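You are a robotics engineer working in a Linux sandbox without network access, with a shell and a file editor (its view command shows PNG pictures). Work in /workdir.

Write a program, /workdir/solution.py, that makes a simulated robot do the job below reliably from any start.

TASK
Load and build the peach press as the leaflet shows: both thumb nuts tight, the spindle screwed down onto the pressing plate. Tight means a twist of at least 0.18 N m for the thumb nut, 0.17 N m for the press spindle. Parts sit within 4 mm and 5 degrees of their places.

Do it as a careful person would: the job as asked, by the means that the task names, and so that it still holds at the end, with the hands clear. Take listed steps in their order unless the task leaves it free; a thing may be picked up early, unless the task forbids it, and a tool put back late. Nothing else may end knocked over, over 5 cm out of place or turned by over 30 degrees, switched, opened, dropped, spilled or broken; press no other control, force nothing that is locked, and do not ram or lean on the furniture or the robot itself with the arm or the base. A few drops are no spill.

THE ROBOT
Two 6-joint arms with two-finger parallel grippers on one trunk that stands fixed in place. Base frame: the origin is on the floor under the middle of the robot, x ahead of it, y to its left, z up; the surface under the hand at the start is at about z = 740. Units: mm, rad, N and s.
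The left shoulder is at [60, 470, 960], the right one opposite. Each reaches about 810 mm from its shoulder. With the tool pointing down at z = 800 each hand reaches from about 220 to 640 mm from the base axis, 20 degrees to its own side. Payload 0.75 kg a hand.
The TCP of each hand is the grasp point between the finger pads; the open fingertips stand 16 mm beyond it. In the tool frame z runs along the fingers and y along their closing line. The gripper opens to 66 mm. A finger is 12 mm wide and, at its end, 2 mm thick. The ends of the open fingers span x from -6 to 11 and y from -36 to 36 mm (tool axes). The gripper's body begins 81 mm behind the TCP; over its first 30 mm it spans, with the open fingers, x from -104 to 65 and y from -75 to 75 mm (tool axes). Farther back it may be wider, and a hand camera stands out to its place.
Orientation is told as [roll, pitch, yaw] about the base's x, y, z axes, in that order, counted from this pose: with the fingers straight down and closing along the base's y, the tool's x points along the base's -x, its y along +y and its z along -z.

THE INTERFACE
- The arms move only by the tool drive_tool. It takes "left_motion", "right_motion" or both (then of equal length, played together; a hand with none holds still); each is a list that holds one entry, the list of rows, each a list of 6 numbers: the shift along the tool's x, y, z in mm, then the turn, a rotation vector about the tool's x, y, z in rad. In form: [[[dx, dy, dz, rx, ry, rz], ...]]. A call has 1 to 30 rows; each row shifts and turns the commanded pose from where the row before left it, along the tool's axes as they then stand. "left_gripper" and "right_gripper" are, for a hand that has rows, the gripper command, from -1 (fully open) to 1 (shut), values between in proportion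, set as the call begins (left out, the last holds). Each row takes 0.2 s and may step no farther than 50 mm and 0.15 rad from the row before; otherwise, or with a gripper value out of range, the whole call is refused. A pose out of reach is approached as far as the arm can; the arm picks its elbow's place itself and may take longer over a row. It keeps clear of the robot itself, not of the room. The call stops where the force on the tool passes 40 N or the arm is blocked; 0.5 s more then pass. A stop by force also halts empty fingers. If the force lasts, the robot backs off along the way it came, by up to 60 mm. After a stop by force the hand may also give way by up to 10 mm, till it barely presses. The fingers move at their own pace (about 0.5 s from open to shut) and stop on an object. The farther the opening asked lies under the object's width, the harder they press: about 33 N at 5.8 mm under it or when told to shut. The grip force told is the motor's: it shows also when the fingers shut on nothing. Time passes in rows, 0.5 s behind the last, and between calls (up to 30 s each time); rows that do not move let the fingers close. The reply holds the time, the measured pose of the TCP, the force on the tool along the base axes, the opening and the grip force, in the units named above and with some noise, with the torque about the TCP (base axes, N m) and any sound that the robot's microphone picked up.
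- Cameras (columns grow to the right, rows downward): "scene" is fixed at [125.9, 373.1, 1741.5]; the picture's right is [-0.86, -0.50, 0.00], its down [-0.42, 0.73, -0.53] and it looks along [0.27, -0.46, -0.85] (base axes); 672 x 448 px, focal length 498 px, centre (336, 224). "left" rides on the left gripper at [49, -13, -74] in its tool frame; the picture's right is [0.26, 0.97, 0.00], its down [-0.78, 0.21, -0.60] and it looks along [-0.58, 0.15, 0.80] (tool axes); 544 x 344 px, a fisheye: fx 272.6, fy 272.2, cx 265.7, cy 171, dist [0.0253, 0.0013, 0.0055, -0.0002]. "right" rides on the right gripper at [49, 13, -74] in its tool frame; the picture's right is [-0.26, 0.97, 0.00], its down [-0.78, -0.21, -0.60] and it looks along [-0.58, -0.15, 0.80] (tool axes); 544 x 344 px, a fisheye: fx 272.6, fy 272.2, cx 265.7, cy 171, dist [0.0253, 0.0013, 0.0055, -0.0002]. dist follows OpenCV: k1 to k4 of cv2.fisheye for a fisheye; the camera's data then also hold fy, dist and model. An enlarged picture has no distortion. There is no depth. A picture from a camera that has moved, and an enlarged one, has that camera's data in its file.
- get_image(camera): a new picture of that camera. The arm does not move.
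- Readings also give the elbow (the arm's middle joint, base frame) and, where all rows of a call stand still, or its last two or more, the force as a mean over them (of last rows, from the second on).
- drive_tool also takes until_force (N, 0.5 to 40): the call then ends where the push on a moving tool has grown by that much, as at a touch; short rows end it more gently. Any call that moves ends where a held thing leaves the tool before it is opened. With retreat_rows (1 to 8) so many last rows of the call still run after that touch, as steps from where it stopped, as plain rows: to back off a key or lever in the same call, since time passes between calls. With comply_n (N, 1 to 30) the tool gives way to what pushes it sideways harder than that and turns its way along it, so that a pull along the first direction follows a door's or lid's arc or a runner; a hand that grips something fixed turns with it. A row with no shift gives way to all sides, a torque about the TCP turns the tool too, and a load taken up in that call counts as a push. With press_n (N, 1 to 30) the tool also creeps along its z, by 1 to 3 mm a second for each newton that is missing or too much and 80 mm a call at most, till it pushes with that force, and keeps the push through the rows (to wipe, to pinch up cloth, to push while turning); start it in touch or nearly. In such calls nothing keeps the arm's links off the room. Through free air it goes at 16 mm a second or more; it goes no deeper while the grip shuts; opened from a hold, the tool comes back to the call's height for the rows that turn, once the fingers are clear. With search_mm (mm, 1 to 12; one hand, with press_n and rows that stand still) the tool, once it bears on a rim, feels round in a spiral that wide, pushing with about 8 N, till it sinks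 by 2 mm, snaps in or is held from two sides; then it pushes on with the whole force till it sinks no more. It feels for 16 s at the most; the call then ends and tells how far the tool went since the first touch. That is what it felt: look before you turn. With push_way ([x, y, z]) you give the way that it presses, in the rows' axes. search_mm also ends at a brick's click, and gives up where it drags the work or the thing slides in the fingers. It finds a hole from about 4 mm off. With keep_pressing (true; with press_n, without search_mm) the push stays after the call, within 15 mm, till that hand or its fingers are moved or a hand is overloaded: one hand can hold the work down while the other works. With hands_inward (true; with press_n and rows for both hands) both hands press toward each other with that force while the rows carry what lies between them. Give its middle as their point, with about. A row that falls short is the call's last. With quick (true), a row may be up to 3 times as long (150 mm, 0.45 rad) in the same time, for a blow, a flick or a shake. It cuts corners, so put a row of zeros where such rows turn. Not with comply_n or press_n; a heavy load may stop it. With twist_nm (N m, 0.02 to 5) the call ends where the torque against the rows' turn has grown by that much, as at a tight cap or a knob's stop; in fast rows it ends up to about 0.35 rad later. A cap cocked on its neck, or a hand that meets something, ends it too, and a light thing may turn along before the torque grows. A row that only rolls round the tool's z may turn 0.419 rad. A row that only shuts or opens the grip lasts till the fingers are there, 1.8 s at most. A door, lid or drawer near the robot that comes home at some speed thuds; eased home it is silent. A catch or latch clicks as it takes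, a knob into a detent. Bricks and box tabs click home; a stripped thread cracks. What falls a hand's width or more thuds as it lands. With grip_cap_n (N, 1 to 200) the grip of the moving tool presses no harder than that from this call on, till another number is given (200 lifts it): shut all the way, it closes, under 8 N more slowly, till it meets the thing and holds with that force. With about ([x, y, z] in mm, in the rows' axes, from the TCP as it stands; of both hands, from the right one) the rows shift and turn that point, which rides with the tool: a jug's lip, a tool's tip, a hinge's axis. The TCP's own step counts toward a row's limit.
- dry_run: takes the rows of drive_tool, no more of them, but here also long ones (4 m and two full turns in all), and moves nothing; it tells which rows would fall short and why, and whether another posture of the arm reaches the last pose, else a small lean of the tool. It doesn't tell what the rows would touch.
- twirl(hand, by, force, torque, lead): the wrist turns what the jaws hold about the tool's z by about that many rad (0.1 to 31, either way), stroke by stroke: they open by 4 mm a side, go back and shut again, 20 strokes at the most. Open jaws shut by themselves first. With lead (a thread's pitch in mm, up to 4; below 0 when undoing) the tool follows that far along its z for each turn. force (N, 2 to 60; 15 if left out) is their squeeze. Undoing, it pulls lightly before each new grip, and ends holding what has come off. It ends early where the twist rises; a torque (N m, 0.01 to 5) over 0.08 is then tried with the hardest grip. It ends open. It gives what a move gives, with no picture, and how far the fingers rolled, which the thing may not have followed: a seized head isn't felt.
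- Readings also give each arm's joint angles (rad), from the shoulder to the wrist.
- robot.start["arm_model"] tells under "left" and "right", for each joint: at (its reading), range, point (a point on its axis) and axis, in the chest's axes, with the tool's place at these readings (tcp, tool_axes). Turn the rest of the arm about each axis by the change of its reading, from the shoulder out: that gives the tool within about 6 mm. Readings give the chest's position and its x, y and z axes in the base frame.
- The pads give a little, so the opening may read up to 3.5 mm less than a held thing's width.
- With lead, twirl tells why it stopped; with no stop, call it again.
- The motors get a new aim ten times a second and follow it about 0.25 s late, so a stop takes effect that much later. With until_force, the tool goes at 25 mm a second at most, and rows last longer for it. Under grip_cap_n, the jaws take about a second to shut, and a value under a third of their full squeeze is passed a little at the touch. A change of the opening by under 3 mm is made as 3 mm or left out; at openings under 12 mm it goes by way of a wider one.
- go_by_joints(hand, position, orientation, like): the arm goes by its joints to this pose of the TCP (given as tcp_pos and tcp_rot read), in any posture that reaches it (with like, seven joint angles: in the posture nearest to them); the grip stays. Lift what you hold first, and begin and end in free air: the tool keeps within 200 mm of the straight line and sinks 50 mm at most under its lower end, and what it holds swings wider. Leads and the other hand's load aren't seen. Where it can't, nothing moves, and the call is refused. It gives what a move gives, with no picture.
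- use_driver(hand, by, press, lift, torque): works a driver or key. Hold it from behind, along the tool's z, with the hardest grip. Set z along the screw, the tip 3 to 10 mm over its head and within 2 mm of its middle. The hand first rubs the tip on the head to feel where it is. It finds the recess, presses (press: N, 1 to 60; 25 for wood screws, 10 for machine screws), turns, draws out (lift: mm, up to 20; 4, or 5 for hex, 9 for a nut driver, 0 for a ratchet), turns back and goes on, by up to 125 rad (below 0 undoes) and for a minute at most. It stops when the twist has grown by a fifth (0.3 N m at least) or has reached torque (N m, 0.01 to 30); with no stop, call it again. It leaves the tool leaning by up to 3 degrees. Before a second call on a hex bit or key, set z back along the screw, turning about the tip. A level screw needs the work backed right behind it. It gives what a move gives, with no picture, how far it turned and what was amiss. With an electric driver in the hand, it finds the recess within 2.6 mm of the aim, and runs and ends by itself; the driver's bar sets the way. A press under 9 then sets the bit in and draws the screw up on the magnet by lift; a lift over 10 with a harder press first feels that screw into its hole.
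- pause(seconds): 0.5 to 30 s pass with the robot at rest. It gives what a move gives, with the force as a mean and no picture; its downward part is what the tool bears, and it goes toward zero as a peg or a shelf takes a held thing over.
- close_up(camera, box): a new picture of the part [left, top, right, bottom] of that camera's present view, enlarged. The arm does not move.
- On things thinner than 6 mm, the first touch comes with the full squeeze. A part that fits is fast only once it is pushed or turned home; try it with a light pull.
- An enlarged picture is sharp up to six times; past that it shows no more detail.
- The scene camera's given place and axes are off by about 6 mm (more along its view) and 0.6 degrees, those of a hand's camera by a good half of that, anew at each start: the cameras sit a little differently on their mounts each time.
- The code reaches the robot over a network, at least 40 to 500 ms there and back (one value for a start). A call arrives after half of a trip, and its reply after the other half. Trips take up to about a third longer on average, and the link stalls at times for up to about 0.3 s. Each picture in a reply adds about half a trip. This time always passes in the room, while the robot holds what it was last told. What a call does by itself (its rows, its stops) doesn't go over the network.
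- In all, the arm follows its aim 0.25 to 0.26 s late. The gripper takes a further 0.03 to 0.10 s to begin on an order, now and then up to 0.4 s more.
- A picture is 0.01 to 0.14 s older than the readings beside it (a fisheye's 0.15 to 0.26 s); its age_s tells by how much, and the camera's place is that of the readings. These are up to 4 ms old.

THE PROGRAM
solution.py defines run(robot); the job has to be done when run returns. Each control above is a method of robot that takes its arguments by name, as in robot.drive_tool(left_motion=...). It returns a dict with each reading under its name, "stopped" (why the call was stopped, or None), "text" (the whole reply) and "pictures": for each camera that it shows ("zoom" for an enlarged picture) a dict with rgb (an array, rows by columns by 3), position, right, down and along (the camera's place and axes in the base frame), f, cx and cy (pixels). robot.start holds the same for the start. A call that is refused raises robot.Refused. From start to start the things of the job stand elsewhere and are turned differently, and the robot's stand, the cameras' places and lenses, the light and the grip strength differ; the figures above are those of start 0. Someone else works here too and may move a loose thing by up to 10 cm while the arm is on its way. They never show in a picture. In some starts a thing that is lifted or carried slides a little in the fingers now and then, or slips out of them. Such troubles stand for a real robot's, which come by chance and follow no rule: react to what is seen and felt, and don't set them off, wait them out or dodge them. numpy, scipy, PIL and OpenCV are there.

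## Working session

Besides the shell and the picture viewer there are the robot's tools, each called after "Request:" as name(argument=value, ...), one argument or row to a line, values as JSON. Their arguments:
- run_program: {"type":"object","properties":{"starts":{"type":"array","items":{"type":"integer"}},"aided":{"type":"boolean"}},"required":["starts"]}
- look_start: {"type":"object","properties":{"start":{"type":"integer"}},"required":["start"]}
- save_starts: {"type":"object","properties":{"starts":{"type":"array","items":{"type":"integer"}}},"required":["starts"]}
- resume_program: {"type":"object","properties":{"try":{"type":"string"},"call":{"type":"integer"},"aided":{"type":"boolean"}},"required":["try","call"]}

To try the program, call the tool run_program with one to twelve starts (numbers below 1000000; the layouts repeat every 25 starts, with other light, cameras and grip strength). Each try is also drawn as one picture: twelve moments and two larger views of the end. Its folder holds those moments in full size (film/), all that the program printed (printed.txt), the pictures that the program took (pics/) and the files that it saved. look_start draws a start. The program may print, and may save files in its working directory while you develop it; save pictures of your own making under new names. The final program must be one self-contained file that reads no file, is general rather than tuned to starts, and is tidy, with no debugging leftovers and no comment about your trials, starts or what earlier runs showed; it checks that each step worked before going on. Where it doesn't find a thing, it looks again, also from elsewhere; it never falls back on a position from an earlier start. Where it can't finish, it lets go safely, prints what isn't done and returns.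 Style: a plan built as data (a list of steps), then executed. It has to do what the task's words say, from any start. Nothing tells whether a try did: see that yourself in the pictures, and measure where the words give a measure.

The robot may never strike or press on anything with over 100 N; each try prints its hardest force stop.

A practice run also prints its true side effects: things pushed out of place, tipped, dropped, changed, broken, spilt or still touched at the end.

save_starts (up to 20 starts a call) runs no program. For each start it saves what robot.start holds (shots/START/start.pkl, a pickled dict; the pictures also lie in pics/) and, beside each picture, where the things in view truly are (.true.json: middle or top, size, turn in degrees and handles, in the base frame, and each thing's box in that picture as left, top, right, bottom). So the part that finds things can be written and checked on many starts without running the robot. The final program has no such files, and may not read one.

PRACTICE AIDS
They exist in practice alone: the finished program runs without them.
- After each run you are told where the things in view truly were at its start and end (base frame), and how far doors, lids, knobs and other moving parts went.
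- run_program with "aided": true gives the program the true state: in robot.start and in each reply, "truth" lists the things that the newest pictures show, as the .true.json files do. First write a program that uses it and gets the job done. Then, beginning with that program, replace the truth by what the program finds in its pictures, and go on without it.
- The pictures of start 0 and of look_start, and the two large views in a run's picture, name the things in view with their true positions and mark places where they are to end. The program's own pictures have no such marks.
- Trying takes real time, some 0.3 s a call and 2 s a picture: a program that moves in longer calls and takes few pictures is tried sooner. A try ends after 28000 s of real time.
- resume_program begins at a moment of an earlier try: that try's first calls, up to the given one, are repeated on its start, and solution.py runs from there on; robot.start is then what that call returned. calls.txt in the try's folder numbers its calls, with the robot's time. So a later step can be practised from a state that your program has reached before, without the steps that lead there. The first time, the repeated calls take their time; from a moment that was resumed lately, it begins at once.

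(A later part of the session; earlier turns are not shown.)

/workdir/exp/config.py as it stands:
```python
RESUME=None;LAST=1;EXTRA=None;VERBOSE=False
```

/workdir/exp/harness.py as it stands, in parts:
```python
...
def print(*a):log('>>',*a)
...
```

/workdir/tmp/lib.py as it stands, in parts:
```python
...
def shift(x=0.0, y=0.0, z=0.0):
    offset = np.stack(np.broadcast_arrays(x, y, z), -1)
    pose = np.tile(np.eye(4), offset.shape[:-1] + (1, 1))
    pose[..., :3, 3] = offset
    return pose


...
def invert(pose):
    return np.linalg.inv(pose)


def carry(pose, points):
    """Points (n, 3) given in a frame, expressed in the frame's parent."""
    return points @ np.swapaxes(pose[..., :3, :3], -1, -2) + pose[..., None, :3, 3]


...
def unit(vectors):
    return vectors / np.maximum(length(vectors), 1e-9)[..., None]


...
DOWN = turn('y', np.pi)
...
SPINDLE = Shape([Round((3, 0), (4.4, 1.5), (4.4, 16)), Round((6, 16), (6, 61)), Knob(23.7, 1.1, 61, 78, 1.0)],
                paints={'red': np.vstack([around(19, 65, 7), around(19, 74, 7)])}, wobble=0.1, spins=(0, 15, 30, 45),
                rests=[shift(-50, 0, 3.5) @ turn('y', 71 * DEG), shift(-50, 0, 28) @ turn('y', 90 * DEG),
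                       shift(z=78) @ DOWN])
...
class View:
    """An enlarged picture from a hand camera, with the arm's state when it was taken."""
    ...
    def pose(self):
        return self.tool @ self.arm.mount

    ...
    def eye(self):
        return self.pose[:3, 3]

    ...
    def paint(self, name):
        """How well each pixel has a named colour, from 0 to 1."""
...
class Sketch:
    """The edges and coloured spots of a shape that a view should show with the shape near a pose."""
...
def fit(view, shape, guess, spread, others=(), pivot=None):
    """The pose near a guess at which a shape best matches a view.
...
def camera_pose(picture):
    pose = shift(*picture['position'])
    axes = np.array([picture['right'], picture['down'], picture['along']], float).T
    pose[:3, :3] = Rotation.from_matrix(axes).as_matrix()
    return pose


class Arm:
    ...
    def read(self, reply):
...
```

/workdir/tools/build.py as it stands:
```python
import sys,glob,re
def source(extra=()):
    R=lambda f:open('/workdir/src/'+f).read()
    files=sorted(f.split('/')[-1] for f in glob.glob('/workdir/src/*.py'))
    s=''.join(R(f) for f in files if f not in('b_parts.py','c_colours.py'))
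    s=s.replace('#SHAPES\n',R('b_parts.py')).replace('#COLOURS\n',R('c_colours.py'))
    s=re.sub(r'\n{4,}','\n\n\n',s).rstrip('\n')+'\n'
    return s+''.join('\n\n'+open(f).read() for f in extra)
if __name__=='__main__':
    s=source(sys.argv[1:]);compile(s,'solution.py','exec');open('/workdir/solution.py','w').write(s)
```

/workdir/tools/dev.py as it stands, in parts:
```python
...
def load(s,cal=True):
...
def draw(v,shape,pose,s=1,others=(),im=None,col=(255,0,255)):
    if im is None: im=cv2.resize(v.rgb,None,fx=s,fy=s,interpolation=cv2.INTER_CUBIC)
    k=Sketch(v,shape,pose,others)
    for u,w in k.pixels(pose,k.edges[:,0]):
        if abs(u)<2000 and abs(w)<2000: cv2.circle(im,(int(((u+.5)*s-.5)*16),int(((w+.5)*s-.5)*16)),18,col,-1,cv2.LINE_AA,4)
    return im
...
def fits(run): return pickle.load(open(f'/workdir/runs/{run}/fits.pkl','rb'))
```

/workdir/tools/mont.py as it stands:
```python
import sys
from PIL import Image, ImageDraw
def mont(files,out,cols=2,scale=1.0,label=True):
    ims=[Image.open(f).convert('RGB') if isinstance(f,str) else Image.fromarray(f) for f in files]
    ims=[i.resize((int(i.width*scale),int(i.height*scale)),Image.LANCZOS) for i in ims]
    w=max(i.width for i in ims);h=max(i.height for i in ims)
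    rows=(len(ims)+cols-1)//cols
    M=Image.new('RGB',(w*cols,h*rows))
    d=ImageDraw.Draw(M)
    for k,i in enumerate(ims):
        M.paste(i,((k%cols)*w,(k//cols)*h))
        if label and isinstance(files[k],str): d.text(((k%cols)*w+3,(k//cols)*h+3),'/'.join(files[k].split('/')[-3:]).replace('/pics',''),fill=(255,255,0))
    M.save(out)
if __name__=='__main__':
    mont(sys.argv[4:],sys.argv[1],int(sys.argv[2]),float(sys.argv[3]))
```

```bash
cd /workdir && ls runs/065_start122/ runs/066*/ | head -60; ls runs/065_start122/pics | grep png | sed -n 195,260p | tr '\n' ' '; cat runs/065_start122/pics/1006_zoom.json; sed -n 985,1040p runs/065_start122/calls.txt | cut -c1-200; cat tools/go.sh; grep -n "class Shape" -A45 src/b_shapes.py; grep -n "class Thing" -A50 src/*.py
```

```text
runs/065_start122/:
calls.txt
film
film.png
pics
printed.txt
solution.py

runs/066_start122/:
calls.txt
film
film.png
fits.pkl
log.txt
pics
printed.txt
solution.py
state1.pkl
survey.pkl
trace.txt
919_zoom.png 928_zoom.png 938_zoom.png 950_zoom.png 960_zoom.png 971_zoom.png 982_zoom.png 985_zoom.png {"position": [526.9, -442.7, 811.3], "right": [0.8064, -0.5376, 0.2465], "down": [-0.2674, 0.0402, 0.9627], "along": [-0.5275, -0.8423, -0.1112], "f": 906.1, "cx": 298.8, "cy": 541.3, "age_s": 0.219}985 1337.8 s drive_tool
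986 1338.6 s drive_tool
987 1339.4 s drive_tool
988 1340.2 s drive_tool
989 1341.0 s drive_tool
990 1341.9 s drive_tool
991 1342.9 s drive_tool
992 1343.7 s drive_tool
993 1344.5 s drive_tool
994 1345.3 s drive_tool
995 1346.1 s drive_tool
996 1346.9 s drive_tool
997 1347.8 s drive_tool
998 1348.8 s pause
999 1349.0 s close_up
1000 1351.3 s drive_tool
1001 1353.5 s drive_tool
1002 1354.5 s drive_tool
1003 1355.6 s pause
1004 1355.7 s close_up
1005 1362.9 s drive_tool
1006 1364.2 s pause
1007 1364.3 s close_up
1008 1369.7 s drive_tool
1009 1370.8 s pause
1010 1370.9 s close_up
1011 1380.3 s drive_tool
1012 1381.1 s drive_tool
1013 1382.2 s pause
1014 1382.3 s close_up
1015 1384.9 s drive_tool
1016 1386.5 s drive_tool
1017 1387.3 s drive_tool
1018 1388.7 s drive_tool
1019 1389.6 s drive_tool
1020 1390.4 s drive_tool
1021 1391.2 s drive_tool
1022 1392.0 s drive_tool
1023 1392.8 s drive_tool
1024 1393.6 s drive_tool
1025 1394.4 s drive_tool
1026 1395.2 s drive_tool
1027 1396.0 s drive_tool
1028 1397.5 s drive_tool
1029 1399.3 s drive_tool
1030 1400.1 s drive_tool
1031 1401.9 s drive_tool
1032 1405.2 s drive_tool
1033 1406.2 s pause
1034 1406.4 s close_up
1035 1409.0 s pause
1036 1409.1 s close_up
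1037 1411.5 s drive_tool
1038 1412.3 s drive_tool
1039 1413.2 s drive_tool
1040 1414.0 s drive_tool
#!/bin/bash
# go.sh [run i [last [extra [verbose]]]]
cd /workdir
if [ -n "$1" ] && [ "$1" != - ]; then R="('$1',$2)"; python -c "import pickle;print('resume call',pickle.load(open('runs/$1/state$2.pkl','rb'))['n'])"; else R=None; fi
X=None; [ -n "$4" ] && [ "$4" != - ] && X="'/workdir/$4'"
echo "RESUME=$R;LAST=${3:-None};EXTRA=$X;VERBOSE=${5:-True}" > exp/config.py; [ -f exp/more.py ] && cat exp/more.py >> exp/config.py
python tools/build.py exp/harness.py && python -c "import solution"
146:class Shape:
147-    """What a thing looks like and the room it takes.
148-
149-    It looks the same again after a turn of `symmetry` about its z (0: after any turn). It lies on the
150-    table in one of its `rests`, or leans out of that by about `wobble`; after a fall it may also lie
151-    rolled over by one of its `falls`. A round thing with lobes has to be tried in each of its `spins`.
152-    Falls and spins are in degrees. Its plainer side matches a picture of either side, so `detail` is added
153-    to the merit of a fit that is upright, and taken from one that is upside down.
154-    """
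155-    solids: list
156-    marks: list = field(default_factory=list)
157-    paints: dict = field(default_factory=dict)
158-    symmetry: float = 0.0
159-    rests: list = field(default_factory=lambda: [shift()])
160-    wobble: float = 0.006
161-    falls: tuple = ()
162-    spins: tuple = (0,)
163-    detail: float = 0.03
164-
165-    def distance(self, points):
166-        return np.minimum.reduce([np.maximum.reduce([solid.distance(points)] + [b.depth(points) for b in solid.bores])
167-                                  for solid in self.solids])
168-
169-    @cached_property
170-    def creases(self):
171-        bodies = self.solids + [bore for solid in self.solids for bore in solid.bores]
172-        return np.vstack([line for body in bodies for line in body.creases()] + self.marks)
173-
174-    @cached_property
175-    def middle(self):
176-        return (self.creases[:, 0].min(0) + self.creases[:, 0].max(0)) / 2
177-
178-    @cached_property
179-    def radius(self):
180-        return length(self.creases[:, 0] - self.middle).max()
181-
182-    @cached_property
183-    def all_rests(self):
184-        fallen = [turn('x', fall * DEG) @ shift(*-self.middle) for fall in self.falls]
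185-        return self.rests + [shift(z=-carry(pose, self.creases[:, 0])[:, 2].min()) @ pose for pose in fallen]
186-
187-    def hides(self, points, eye, start=0.0):
188-        """Which of the points the eye cannot see for this shape."""
189-        ways, far = unit(eye - points), np.minimum(length(eye - points) - 1, 400)
190-        along, hidden = np.full(len(points), start), np.zeros(len(points), bool)
191-        rays = np.arange(len(points))
src/b_shapes.py:206:class Thing:
src/b_shapes.py-207-    name: str
src/b_shapes.py-208-    shape: Shape
src/b_shapes.py-209-    pose: np.ndarray = None
src/b_shapes.py-210-    seen_from: np.ndarray = None
src/b_shapes.py-211-    merit: float = 0.0
src/b_shapes.py-212-    fallen: bool = False
src/b_shapes.py-213-
src/b_shapes.py-214-    @property
src/b_shapes.py-215-    def looks(self):
src/b_shapes.py-216-        """Its shape for a search: after a fall it may show no colour but its first."""
src/b_shapes.py-217-        return replace(self.shape, paints=dict(list(self.shape.paints.items())[:1])) if self.fallen else self.shape
src/b_shapes.py-218-
src/b_shapes.py-219-    @property
src/b_shapes.py-220-    def rests(self):
src/b_shapes.py-221-        return self.shape.all_rests if self.fallen else self.shape.rests
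src/b_shapes.py-222-
src/b_shapes.py-223-    @property
src/b_shapes.py-224-    def bare_rests(self):
src/b_shapes.py-225-        """The rests in which it touches the very surface that it lies on."""
src/b_shapes.py-226-        return [rest for rest in self.rests if carry(rest, self.shape.creases[:, 0])[:, 2].min() < 2]
src/b_shapes.py-227-
src/b_shapes.py-228-    @property
src/b_shapes.py-229-    def middle(self):
src/b_shapes.py-230-        return carry(self.pose, self.shape.middle[None])[0]
src/b_shapes.py-231-
src/b_shapes.py-232-    def distance(self, points):
src/b_shapes.py-233-        return self.shape.distance(carry(invert(self.pose), points))
src/b_shapes.py-234-
src/b_shapes.py-235-    def hides(self, points, eye):
src/b_shapes.py-236-        ways = unit(points - eye)
src/b_shapes.py-237-        near = length(np.cross(self.middle - eye, ways)) < self.shape.radius
src/b_shapes.py-238-        near &= length(points - eye) > length(self.middle - eye) - self.shape.radius
src/b_shapes.py-239-        if near.any():
src/b_shapes.py-240-            frame = invert(self.pose)
src/b_shapes.py-241-            near[near] = self.shape.hides(carry(frame, points[near]), carry(frame, eye[None])[0], 1.0)
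src/b_shapes.py-242-        return near
src/b_shapes.py-243-
src/b_shapes.py-244-
src/b_shapes.py-245-def gap_to(things, points, reach):
src/b_shapes.py-246-    """How far each point is from the nearest of the things, as far as that is within `reach`."""
src/b_shapes.py-247-    least = np.full(points.shape[:-1], np.inf)
src/b_shapes.py-248-    for thing in things:
src/b_shapes.py-249-        near = length(points - thing.middle) < thing.shape.radius + reach
src/b_shapes.py-250-        if near.any():
src/b_shapes.py-251-            least[near] = np.minimum(least[near], thing.distance(points[near]))
src/b_shapes.py-252-    return least
src/b_shapes.py-253-
src/b_shapes.py-254-
src/b_shapes.py-255-#SHAPES
```

```bash
cd /workdir && ls runs/065_start122/pics | grep png | sort -n | tail -90 | tr '\n' ' '; python tools/mont.py tmp/m1.png 4 0.6 $(ls runs/065_start122/pics/*png | sort -t/ -k4 -n | awk -F/ '{n=$4+0; if(n>=1000 && n<1130) print}' | head -20); cat exp/harness.py | head -120; cat exp/more.py
```

```text
938_zoom.png 950_zoom.png 960_zoom.png 971_zoom.png 982_zoom.png 985_zoom.png 1006_zoom.png 1032_zoom.png 1034_zoom.png 1058_zoom.png 1063_zoom.png 1066_zoom.png 1069_zoom.png 1074_zoom.png 1094_zoom.png 1096_zoom.png 1109_zoom.png 1115_zoom.png 1118_zoom.png 1121_zoom.png 1126_zoom.png 1142_zoom.png 1144_zoom.png 1159_zoom.png 1164_zoom.png 1167_zoom.png 1170_zoom.png 1174_zoom.png 1191_zoom.png 1193_zoom.png 1208_zoom.png 1213_zoom.png 1216_zoom.png 1219_zoom.png 1223_zoom.png 1245_zoom.png 1247_zoom.png 1269_zoom.png 1275_zoom.png 1278_zoom.png 1282_zoom.png 1286_zoom.png 1301_zoom.png 1303_zoom.png 1318_zoom.png 1323_zoom.png 1326_zoom.png 1329_zoom.png 1333_zoom.png 1349_zoom.png 1351_zoom.png 1373_zoom.png 1378_zoom.png 1381_zoom.png 1384_zoom.png 1388_zoom.png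 1410_zoom.png 1412_zoom.png 1438_zoom.png 1443_zoom.png 1446_zoom.png 1449_zoom.png 1453_zoom.png 1471_zoom.png 1473_zoom.png 1489_zoom.png 1494_zoom.png 1499_zoom.png 1502_zoom.png 1506_zoom.png 1525_zoom.png 1527_zoom.png 1550_zoom.png 1556_zoom.png 1559_zoom.png 1562_zoom.png 1566_zoom.png 1581_zoom.png 1583_zoom.png 1599_zoom.png 1604_zoom.png 1607_zoom.png 1610_zoom.png 1614_zoom.png 1631_zoom.png 1634_zoom.png 1656_zoom.png 1661_zoom.png 1664_zoom.png 1667_zoom.png # ---- development harness
import pickle,os,time,traceback,sys
np.set_printoptions(precision=1,suppress=True,linewidth=200)
exec(open('/workdir/exp/config.py').read())
class Spy:
    def __init__(s,r,n0=0): s.r=r;s.n=n0;s.start=r.start;s.Refused=r.Refused;s.truth=[];s.t=0;s.last=None
    def __getattr__(s,k):
        f=getattr(s.r,k)
        def g(**a):
            s.n+=1;r=f(**a);s.t=r.get('t',s.t);s.last=r
            sd=next((x for x in('left','right') if x+'_motion' in a or a.get('hand')==x),None)
            if sd and sd+'_tcp_pos' in r:
                fr=sys._getframe(1);nm=[]
                while fr and len(nm)<5:
                    if fr.f_code.co_name not in('drive','<genexpr>') and fr.f_code.co_name not in nm:nm.append(fr.f_code.co_name)
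                    fr=fr.f_back
                with open('trace.txt','a') as ff:builtins.print(s.n,f'{s.t:.0f}',sd[0],'<'.join(nm[:3]),len(a[sd+'_motion'][0]) if sd+'_motion' in a else 'J',np.round(r[sd+'_tcp_pos'],1).tolist(),np.round(np.array(r[sd+'_joint angles'])[[0,1,3,4,5,6]],2).tolist(),'F',np.round(r[sd+'_ft_force']).astype(int).tolist(),'o',r[sd+'_opening'],'STOP' if r.get('stopped') else '',file=ff)
            if k=='close_up':
                t=r.get('truth');s.truth=(t['things'] if isinstance(t,dict) else t) or []
            if r.get('stopped') or any('out of reach' in x for x in r) or k in('twirl',) or 'sound' in r['text'].lower() or 'heard' in r['text'].lower():
                log('!!',k,[l for l in r['text'].split('\n') if not l.startswith(('left_','right_','chest','t:','left joints','right joints'))])
            return r
        return g
Arm.force=property(lambda s:np.array(SPY.last.get(s.side+'_ft_force',[0,0,0])))
SPY=None;T0=time.time();JOB=None;FITS=[]
import builtins
def log(*a):
    with open('log.txt','a') as f:builtins.print(f'[{SPY.n} {SPY.t:.0f}s {time.time()-T0:.0f}]',*a,file=f)
def print(*a):log('>>',*a)
def shape_name(sh): return next((k for k,v in globals().items() if k.isupper() and isinstance(v,Shape) and v.solids is sh.solids),'PRESS')
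_fit=fit
def fit(view,shape,guess,spread,others=(),pivot=None):
    r=_fit(view,shape,guess,spread,others,pivot);who=sys._getframe(1).f_code.co_name
    who=sys._getframe(2).f_code.co_name if who in('refit','fit_held') else who
    if who in('find','<listcomp>','calibrate'):return r
    n=shape_name(shape);d=step_of(invert(guess)@r.pose);m=carry(r.pose,shape.middle[None])[0]
    tr=min(SPY.truth,key=lambda t:length(np.array(t['centre'])-m),default=None)
    log(f'  {who} {n} e{r.edges:.2f} p{r.paint:.2f} s{r.share:.2f} moved',d[:3],d[3:]/DEG,('truth '+str(m-tr['centre'])) if tr and length(m-tr['centre'])<30 else '')
    if not hasattr(view,'im'):view.im=view.rgb.copy();view.n=SPY.n
    k=Sketch(view,shape,r.pose,others)
    for u,w in k.pixels(r.pose,k.edges[:,0]):
        if abs(u)<2000 and abs(w)<2000:cv2.circle(view.im,(int(u*16),int(w*16)),14,(0,255,255) if n in('PRESS','BASE') else (255,0,255),-1,cv2.LINE_AA,4)
    cv2.imwrite(f'ov{view.n:04d}.jpg',view.im[...,::-1])
    FITS.append(dict(n=SPY.n,who=who,name=n,guess=guess,spread=spread,pose=r.pose,cam=view.pose,tool=view.tool,side=view.arm.side,opening=view.opening,f=view.focal,c=view.centre,mount=view.arm.mount,colour=view.arm.table_colour,png=cv2.imencode('.png',view.rgb)[1],others=[(shape_name(o.shape),o.pose) for o in others],seated={t.name:p for t,p in JOB.press.seated.items()}))
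    return r
_settle=Arm.settle
def settle(self,goal,riding=np.eye(4),*a,**k):
    n=SPY.n;ok=_settle(self,goal,riding,*a,**k);now=self.tool()@riding
    if VERBOSE:log('    settle',ok,SPY.n-n,now[:3,3]-goal[:3,3],step_of(now@invert(goal))[3:]/DEG,'F',self.force)
    return ok
Arm.settle=settle
_survey=Scout.survey;VIEWS=[]
def survey(self,st):
    v=_survey(self,st);VIEWS.extend(dict(side=x.arm.side,joints=x.joints,f=x.focal,c=x.centre,png=cv2.imencode('.png',x.rgb)[1]) for x in v);return v
Scout.survey=survey
_grip=Arm.grip
def grip(self,opening,*a,**k):
    _grip(self,opening,*a,**k)
    if opening==0:log('  grip',self.side,self.opening,SPY.last[self.side+'_grasp_force'],'tilt',round((np.pi-lean(self.tool()))/DEG),'q',np.round(self.joints,2).tolist())
Arm.grip=grip
_look=Arm.look
def look(self,*a):
    n=SPY.n;v=_look(self,*a)
    if JOB.press.seated:watch('look')
    return v
Arm.look=look
_straight=Arm.straight
def straight(self,goal,*a,**k):
    ok=_straight(self,goal,*a,**k)
    if sys._getframe(1).f_code.co_name=='pull':log('    pull',ok,self.tool()[:3,3],goal[:3,3],'F',self.force,self.opening)
    return ok
Arm.straight=straight
WATCH=globals().get('WATCH',False);KNOWN={}
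def watch(tag,pic=False):
    if pic:
        t=SPY.get_image(camera='scene').get('truth');t=(t['things'] if isinstance(t,dict) else t) or []
    else:t=SPY.truth
    out=[]
    for x in t:
        if x['name'] in('leaflet','thumb nut','press spindle') or length(np.array(x['centre'][:2])-JOB.base.pose[:2,3])>12:continue
        k=x['name'].split()[-2 if 'plate' in x['name'] else -1]+(str(int(x['centre'][2]>783)) if 'ring' in x['name'] else '');v=(*map(int,x['centre']),int(x['yaw']),x['tilt'])
        if KNOWN.get(k)!=v:out.append(f'{k}{v}'.replace(' ',''))
        KNOWN[k]=v
    if out:log('  ~',tag,*out)
_stroke=Screwing.stroke
def stroke(self):
    watch('before',WATCH);t=_stroke(self);log('  stroke',t,'left',round(self.left_to_go(),1),self.arm.force);watch('after',WATCH);return t
Screwing.stroke=stroke
_tighten=Screwing.tighten
def tighten(self):
    n=SPY.n;TW.clear();t=_tighten(self);log('  tighten',round(t,2),SPY.n-n,'left',round(self.left_to_go(),1),' '.join(f'{100*a:.0f}/{100*(b-TW[0][1]):.0f}' for a,b in TW));return t
TW=[];_twist=Arm.twist
def twist(self):
    t=_twist(self);TW.append((t,self.joints[5]));return t
Arm.twist=twist
Screwing.tighten=tighten
def state(job,i):
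    return dict(i=i,n=SPY.n,arms=[{k:v for k,v in a.__dict__.items() if k not in('robot','held','grips')}|{'held':a.held and a.held.name} for a in job.arms],poses={k:t.pose for k,t in job.named.items()},seated={t.name:p for t,p in job.press.seated.items()},room=(job.room.front,job.room.right,job.room.floor))
def restore(robot,S):
    st=dict(robot.r.start);st['pictures']={a['side']:a['lens'] for a in S['arms']}
    for a in S['arms']:
        for k,v in(('_tcp_pos',[400,0,1000]),('_tcp_rot',[0,0,0]),('_opening',66),('_ft_force',[0]*3),('_ft_torque',[0]*3),('_joint angles',[0]*7)):st.setdefault(a['side']+k,v)
    robot.start=st;job=Job(robot)
    for a,d in zip(job.arms,S['arms']):a.__dict__.update(d);a.held=d['held'] and job.named[d['held']]
    for k,p in S['poses'].items():job.named[k].pose=p
    for k,p in S['seated'].items():job.named[k].pose=job.base.pose@p;job.press.add(job.named[k])
    job.room.front,job.room.right,job.room.floor=S['room'];return job
def run(robot):
    global SPY,JOB
    SPY=Spy(robot);first=0
    if RESUME:
        S=pickle.load(open(f'/workdir/runs/{RESUME[0]}/state{RESUME[1]}.pkl','rb'));SPY.n=S['n'];job=restore(SPY,S);first=S['i']+(S['i']>8 and RESUME[0]<'057')
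    else:job=Job(SPY)
    JOB=job
    try:
        for i,(title,action,details) in list(enumerate(PLAN))[first:LAST]:
            log('==',i,title);action(job,**details);pickle.dump(state(job,i+1),open(f'state{i+1}.pkl','wb'))
            if i==0:
                pickle.dump(VIEWS,open('survey.pkl','wb'));log('found','; '.join(f'{k} {t.middle.round().astype(int).tolist()}' for k,t in job.named.items()),job.room.front,job.room.right)
        log('== end')
```

View /workdir/tmp/m1.png

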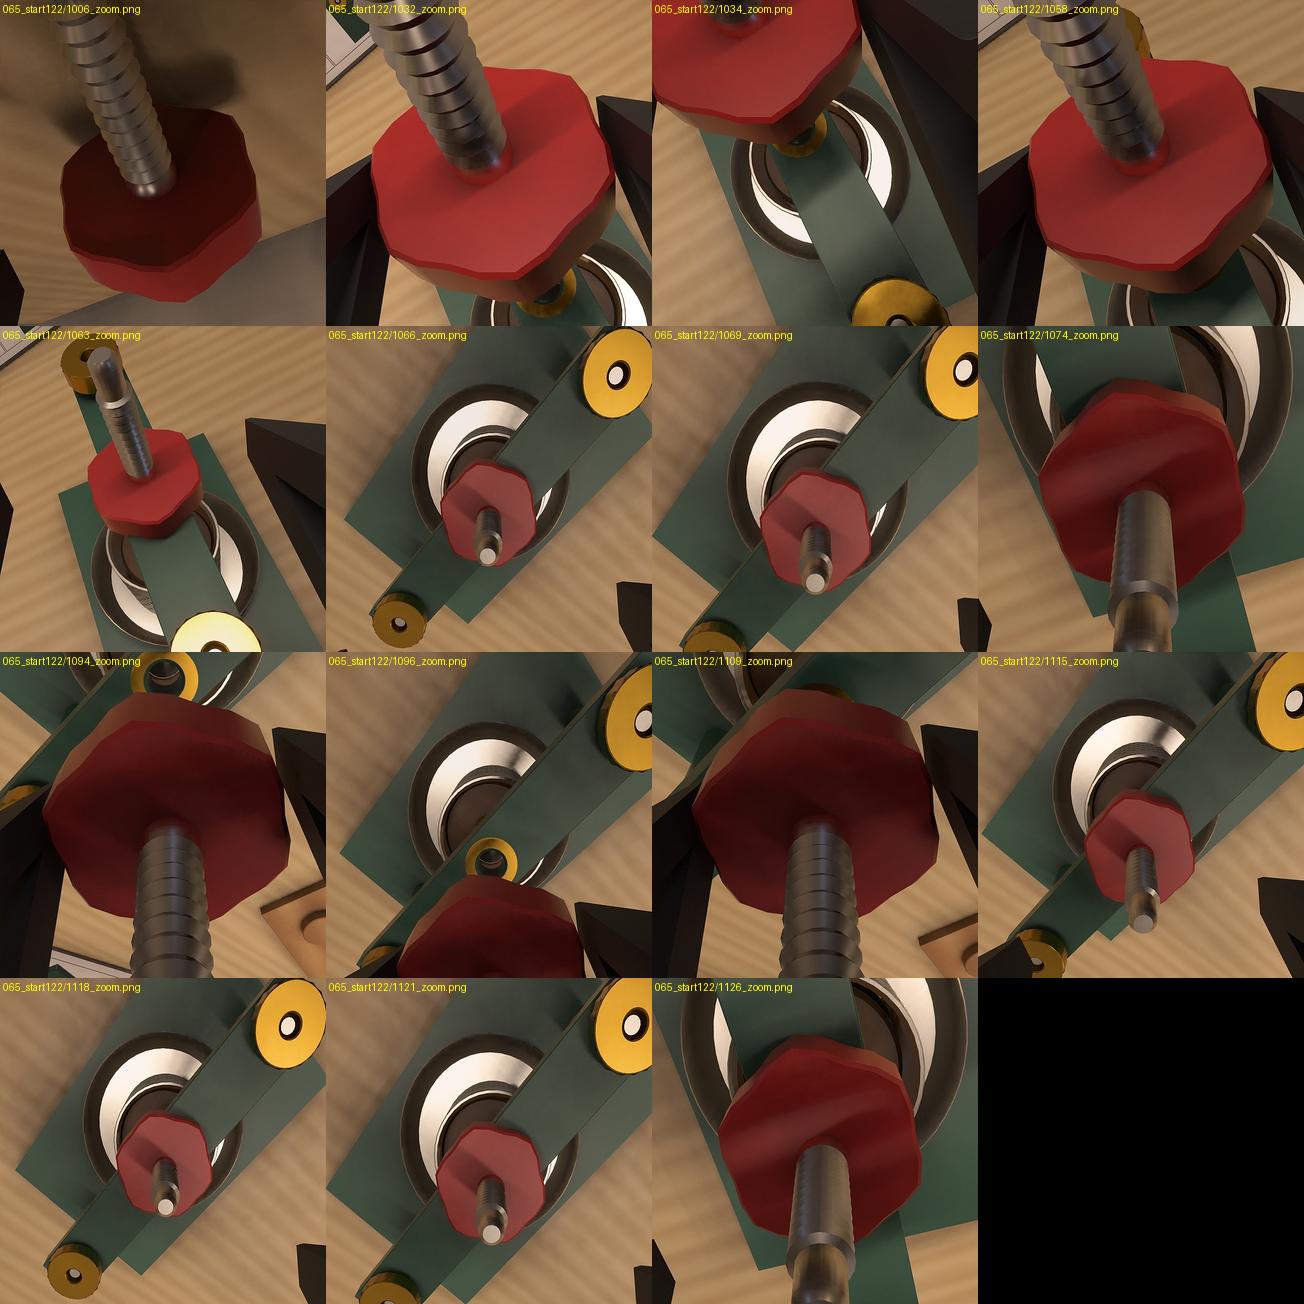

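```bash
cd /workdir && cat > tmp/t82.py <<'E'
import os;os.environ['OMP_NUM_THREADS']='1'
exec(open('/workdir/tools/dev.py').read())
import json
F=fits('066_start122');F0=[f for f in F if f['side']=='right'] or F
S=pickle.load(open('runs/066_start122/state1.pkl','rb'));A={a['side']:a for a in S['arms']}
def view(n,side='right',opening=66):
    j=json.load(open(f'runs/065_start122/pics/{n}_zoom.json'));rgb=cv2.imread(f'runs/065_start122/pics/{n}_zoom.png')[...,::-1].copy()
    cam=camera_pose(j);m=A[side]['mount'];tool=cam@invert(m)
    a=types.SimpleNamespace(opening=opening,joints=None,tool=lambda j=None:tool,mount=m,mount_doubt=1.2,table_colour=A[side]['table_colour'],side=side)
    return View(dict(rgb=rgb,f=j['f'],cx=j['cx'],cy=j['cy']),a)
def N(v,s):return len(Sketch(v,SPINDLE,s.pose).edges)
REV=shift(z=139)@DOWN
ims=[]
for n,op in((1006,66),(1032,46),(1063,66),(1066,66),(1069,66),(1074,66),(1094,46),(1126,66)):
    v=view(n,opening=op);red=(v.paint('red')>.5).astype(np.uint8)
    k,lab,st,c=cv2.connectedComponentsWithStats(cv2.morphologyEx(red,cv2.MORPH_CLOSE,np.ones((9,9))));i=1+st[1:,4].argmax()
    x,y,w,h=st[i,:4];ray=unit(np.r_[(np.array([x+w/2,y+h/2])-v.centre)/v.focal,1]);d=v.focal*48/max(w,h)/ray[2]
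    c=carry(v.pose,(ray*d)[None])[0];best=None;rng=np.random.default_rng(0);back=unit(v.eye-c)
    for t in range(14):
        z=unit(back+.5*rng.normal(size=3));xx=unit(np.cross(z,[1,.3,0]));P=np.eye(4);P[:3,:3]=np.c_[xx,np.cross(z,xx),z];P[:3,3]=c
        s=fit(v,SPINDLE,P@shift(z=-69.5)@REV,[4,4,4,.2,.2,.2],(),shift(*c))
        if best is None or (s.edges-.45)*N(v,s)>(best.edges-.45)*N(v,best):best=s
    c=shift(*carry(best.pose,np.array([[0,0,69.5]]))[0])
    wrong=fit(v,SPINDLE,best.pose@REV,[2,2,2,.1,.1,.1],(),c);again=fit(v,SPINDLE,wrong.pose@REV,[2,2,2,.1,.1,.1],(),c)
    print(n,'axis',best.pose[:3,2],*['%.2f/%d=%3.0f p%.2f'%(s.edges,N(v,s),(s.edges-.45)*N(v,s),s.paint) for s in(best,wrong,again)],flush=True)
    im=draw(v,SPINDLE,wrong.pose,col=(0,255,255));im=draw(v,SPINDLE,again.pose,im=im);cv2.imwrite(f'tmp/w{n}.png',im[...,::-1]);ims.append(f'tmp/w{n}.png')
os.system('python tools/mont.py tmp/m1.png 4 0.7 '+' '.join(ims))
E
time python tmp/t82.py
```

```text
1006 axis [-0.4  -0.85  0.33] 0.71/163= 43 p0.85 0.64/142= 27 p0.86 0.72/161= 43 p0.81
1032 axis [-0.02  0.03 -1.  ] 0.70/100= 25 p0.83 0.64/80= 16 p0.77 0.70/100= 25 p0.77
1063 axis [ 0.01  0.01 -1.  ] 0.75/205= 61 p0.86 0.68/141= 32 p1.00 0.74/203= 58 p0.86
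1066 axis [ 0.   -0.01 -1.  ] 0.43/232= -5 p0.54 0.58/124= 17 p0.36 0.85/210= 83 p0.22
1069 axis [ 0. -0. -1.] 0.85/207= 82 p0.24 0.84/123= 48 p0.29 0.86/209= 86 p0.19
1074 axis [ 0.  0. -1.] 0.74/177= 51 p0.86 0.68/123= 29 p0.86 0.73/177= 50 p0.86
1094 axis [ 0.01  0.   -1.  ] 0.69/96= 23 p0.84 0.62/79= 13 p0.82 0.68/97= 22 p0.77
1126 axis [-0.  0. -1.] 0.71/177= 46 p0.86 0.66/123= 26 p0.86 0.71/177= 46 p0.86
real	1m46.673s
user	1m44.755s
sys	0m0.403s
```

View /workdir/tmp/m1.png

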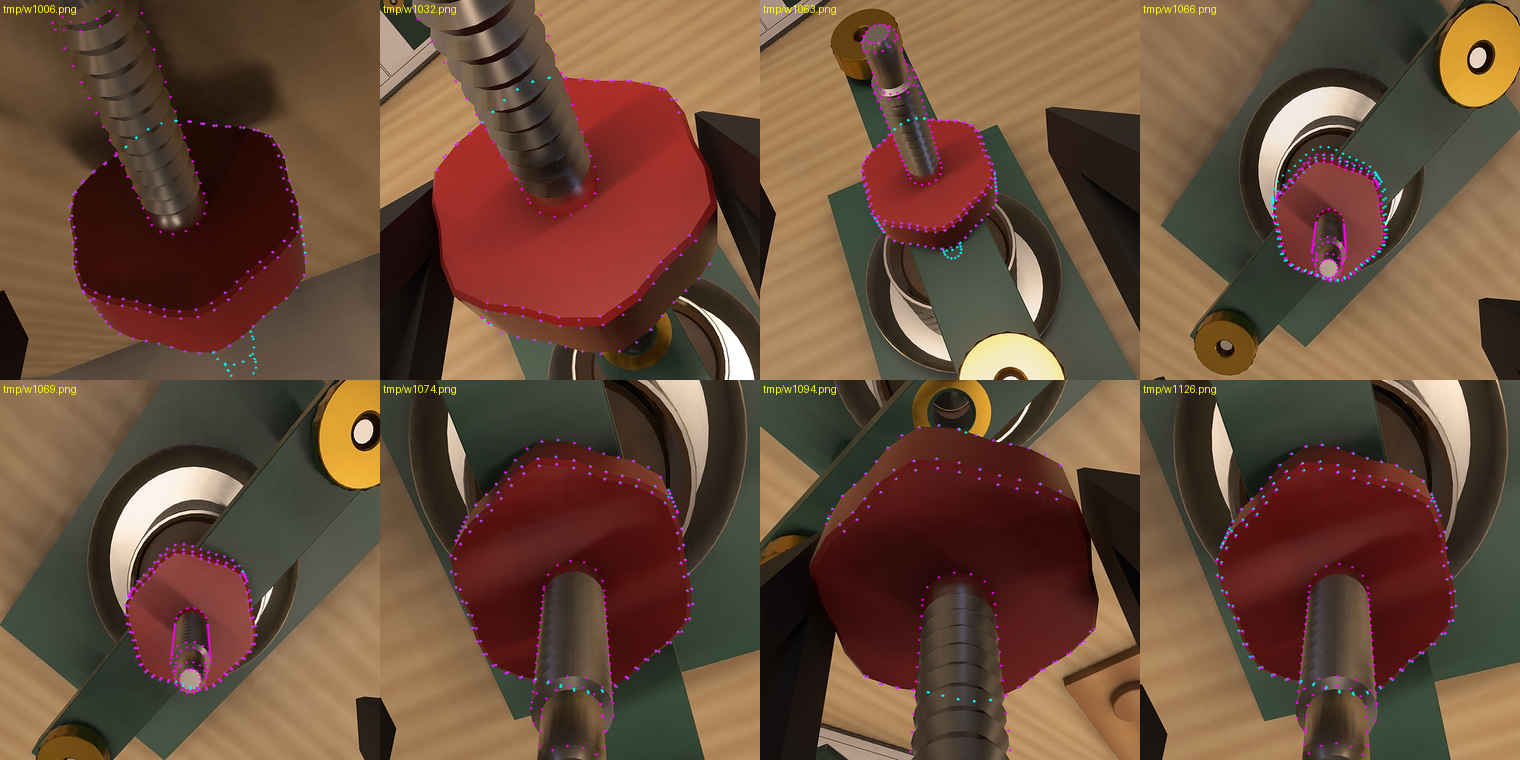

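```bash
cd /workdir && cat tools/survey_check.py; grep -n "def bed" -A22 src/e_room.py; grep -n "SPINDLE" src/*.py | cut -c1-220; grep -n "^DOWN" src/*.py
```

```text
# survey_check.py RUN... : reruns the finding on recorded surveys and compares with the truth
import sys,os
os.environ['OMP_NUM_THREADS']='1';os.environ['OPENBLAS_NUM_THREADS']='1'
exec(open('/workdir/tools/dev.py').read())
import json,lib,multiprocessing as mp
cv2.setNumThreads(1)
def true_of(run):
    s=int(run.split('start')[1])%25;out={}
    for f in glob.glob(f'/workdir/shots/{s}/**/*.true.json',recursive=True):
        T=json.load(open(f))
        for x in (T['things'] if isinstance(T,dict) else T):out.setdefault(x['name'],set()).add(tuple(x.get('centre',x.get('middle'))))
    return out
def views_of(job,run):
    V=[]
    for d in pickle.load(open(f'/workdir/runs/{run}/survey.pkl','rb')):
        a=job.arms[d['side']=='right'];a.joints=d['joints'];a.opening=66
        V.append(View(dict(rgb=cv2.imdecode(d['png'],1),f=d['f'],cx=d['c'][0],cy=d['c'][1]),a))
    for a in job.arms:a.mount_doubt=6
    for v in V:v.free
    return V
def check(run):
    job=job_at(run,1);V=views_of(job,run)[:8];T=true_of(run);t0=time.time()
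    for t in job.room.things:
        if t is not job.base:t.pose=None
    job.scout.confirm=lambda t:True
    missing=job.scout.find_all(V) if hasattr(job.scout,'find_all') else [t for t in job.room.things if t.pose is None and not job.scout.find(t,V)]
    out=[]
    for t in job.room.things:
        if t.pose is None:out.append(f'{t.name} MISSING');continue
        job.room.bed(t)
        tr=T.get(t.name.replace('first ','').replace('second ',''))
        if not tr:continue
        e=min(length(np.array(c[:2])-t.middle[:2]) for c in tr)
        m=getattr(t,'merit',0)
        if e>(14 if t.name!='leaflet' else 45) or 0<m<0.52:out.append(f'{t.name} off {e:.0f} merit {m:.2f}')
    return f'{run} {time.time()-t0:.0f}s '+'; '.join(out)
if __name__=='__main__':
    runs=sys.argv[1:] or sorted(f.split('/')[-2] for f in glob.glob('/workdir/runs/*/survey.pkl') if os.path.getsize(f)>1e5 and os.path.exists(f.replace('survey','state1')))
    with mp.Pool(2) as p:
        for r in p.imap(check,runs):print(r,flush=True)
62:    def bed(self, thing):
63-        """Slides a thing along the line of sight onto what bears it, as one picture tells distance poorly."""
64-        shape, others = thing.shape, self.others(thing)
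65-        rest = min(thing.rests, key=lambda pose: (round(abs(lean(pose) - lean(thing.pose)) / 0.4), pose[2, 3]))
66-        if shape not in GRIPS or abs(lean(rest) - lean(thing.pose)) > 0.08 + shape.wobble:
67-            return
68-        column = shift(*thing.middle[:2], TABLE + np.arange(PEDESTAL) + 0.5)[:, :3, 3]
69-        ground = TABLE + sum((tray.distance(column) < 0).sum() for tray in others if tray.shape in (DISH, BOARD))
70-        points = carry(thing.pose, shape.creases[::3, 0])
71-        if (shape.wobble < 0.02 and ground > TABLE) or all(other.distance(points).min() > 4 for other in others):
72-            axis, pivot = unit(np.cross([0, 0, 1], thing.pose[:3, 2])), shift(*thing.middle)
73-            levelled = pivot @ pose_of(np.r_[0, 0, 0, axis * (lean(rest) - lean(thing.pose))]) @ invert(pivot)
74-            sight = thing.middle - thing.seen_from
75-            height = ground + carry(rest, shape.middle[None])[0, 2] - thing.middle[2]
76-            if abs(height) < 25:
77-                thing.pose = shift(*sight * height / sight[2]) @ levelled @ thing.pose
78-        elif lean(rest) < 0.1:
79-            backs = shift(*np.outer(unit(thing.seen_from - thing.middle), np.arange(0, 6, 0.5)))
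80-            sunk = np.min([other.distance(carry(backs, points)).min(1) for other in others], 0)
81-            thing.pose = backs[np.minimum(sunk, 0).argmax()] @ thing.pose
82-
83-    @contextmanager
84-    def minding(self, arm, joints):
src/b_parts.py:42:SPINDLE = Shape([Round((3, 0), (4.4, 1.5), (4.4, 16)), Round((6, 16), (6, 61)), Knob(23.7, 1.1, 61, 78, 1.0)],
src/g_grips.py:70:    SPINDLE: Grips([(shift(z=69) @ pointing(0, tilt * DEG, flip) @ shift(-2 * (tilt > 0), 0, -back),
src/g_grips.py:83:    (SPINDLE, Grips(odd_pinches((0, 0, 68), 4, [135, 150]), 48, 60, 58)),
src/i_job.py:254:          ('second peach ring', RING), ('press spindle', SPINDLE), ('juice pan', PAN), ('drain plate', DRAIN),
src/i_job.py:260:SPINDLE_THREAD = Thread(pitch=1.7, grasp=73, home=PAN_FLOOR + 84, twist=0.17)
src/i_job.py:282:     dict(name='press spindle', z=BAR_TOP - 21, guides=['cross bar'], entry=21, leeway=5, thread=SPINDLE_THREAD)),
src/a_geometry.py:106:DOWN = turn('y', np.pi)
```

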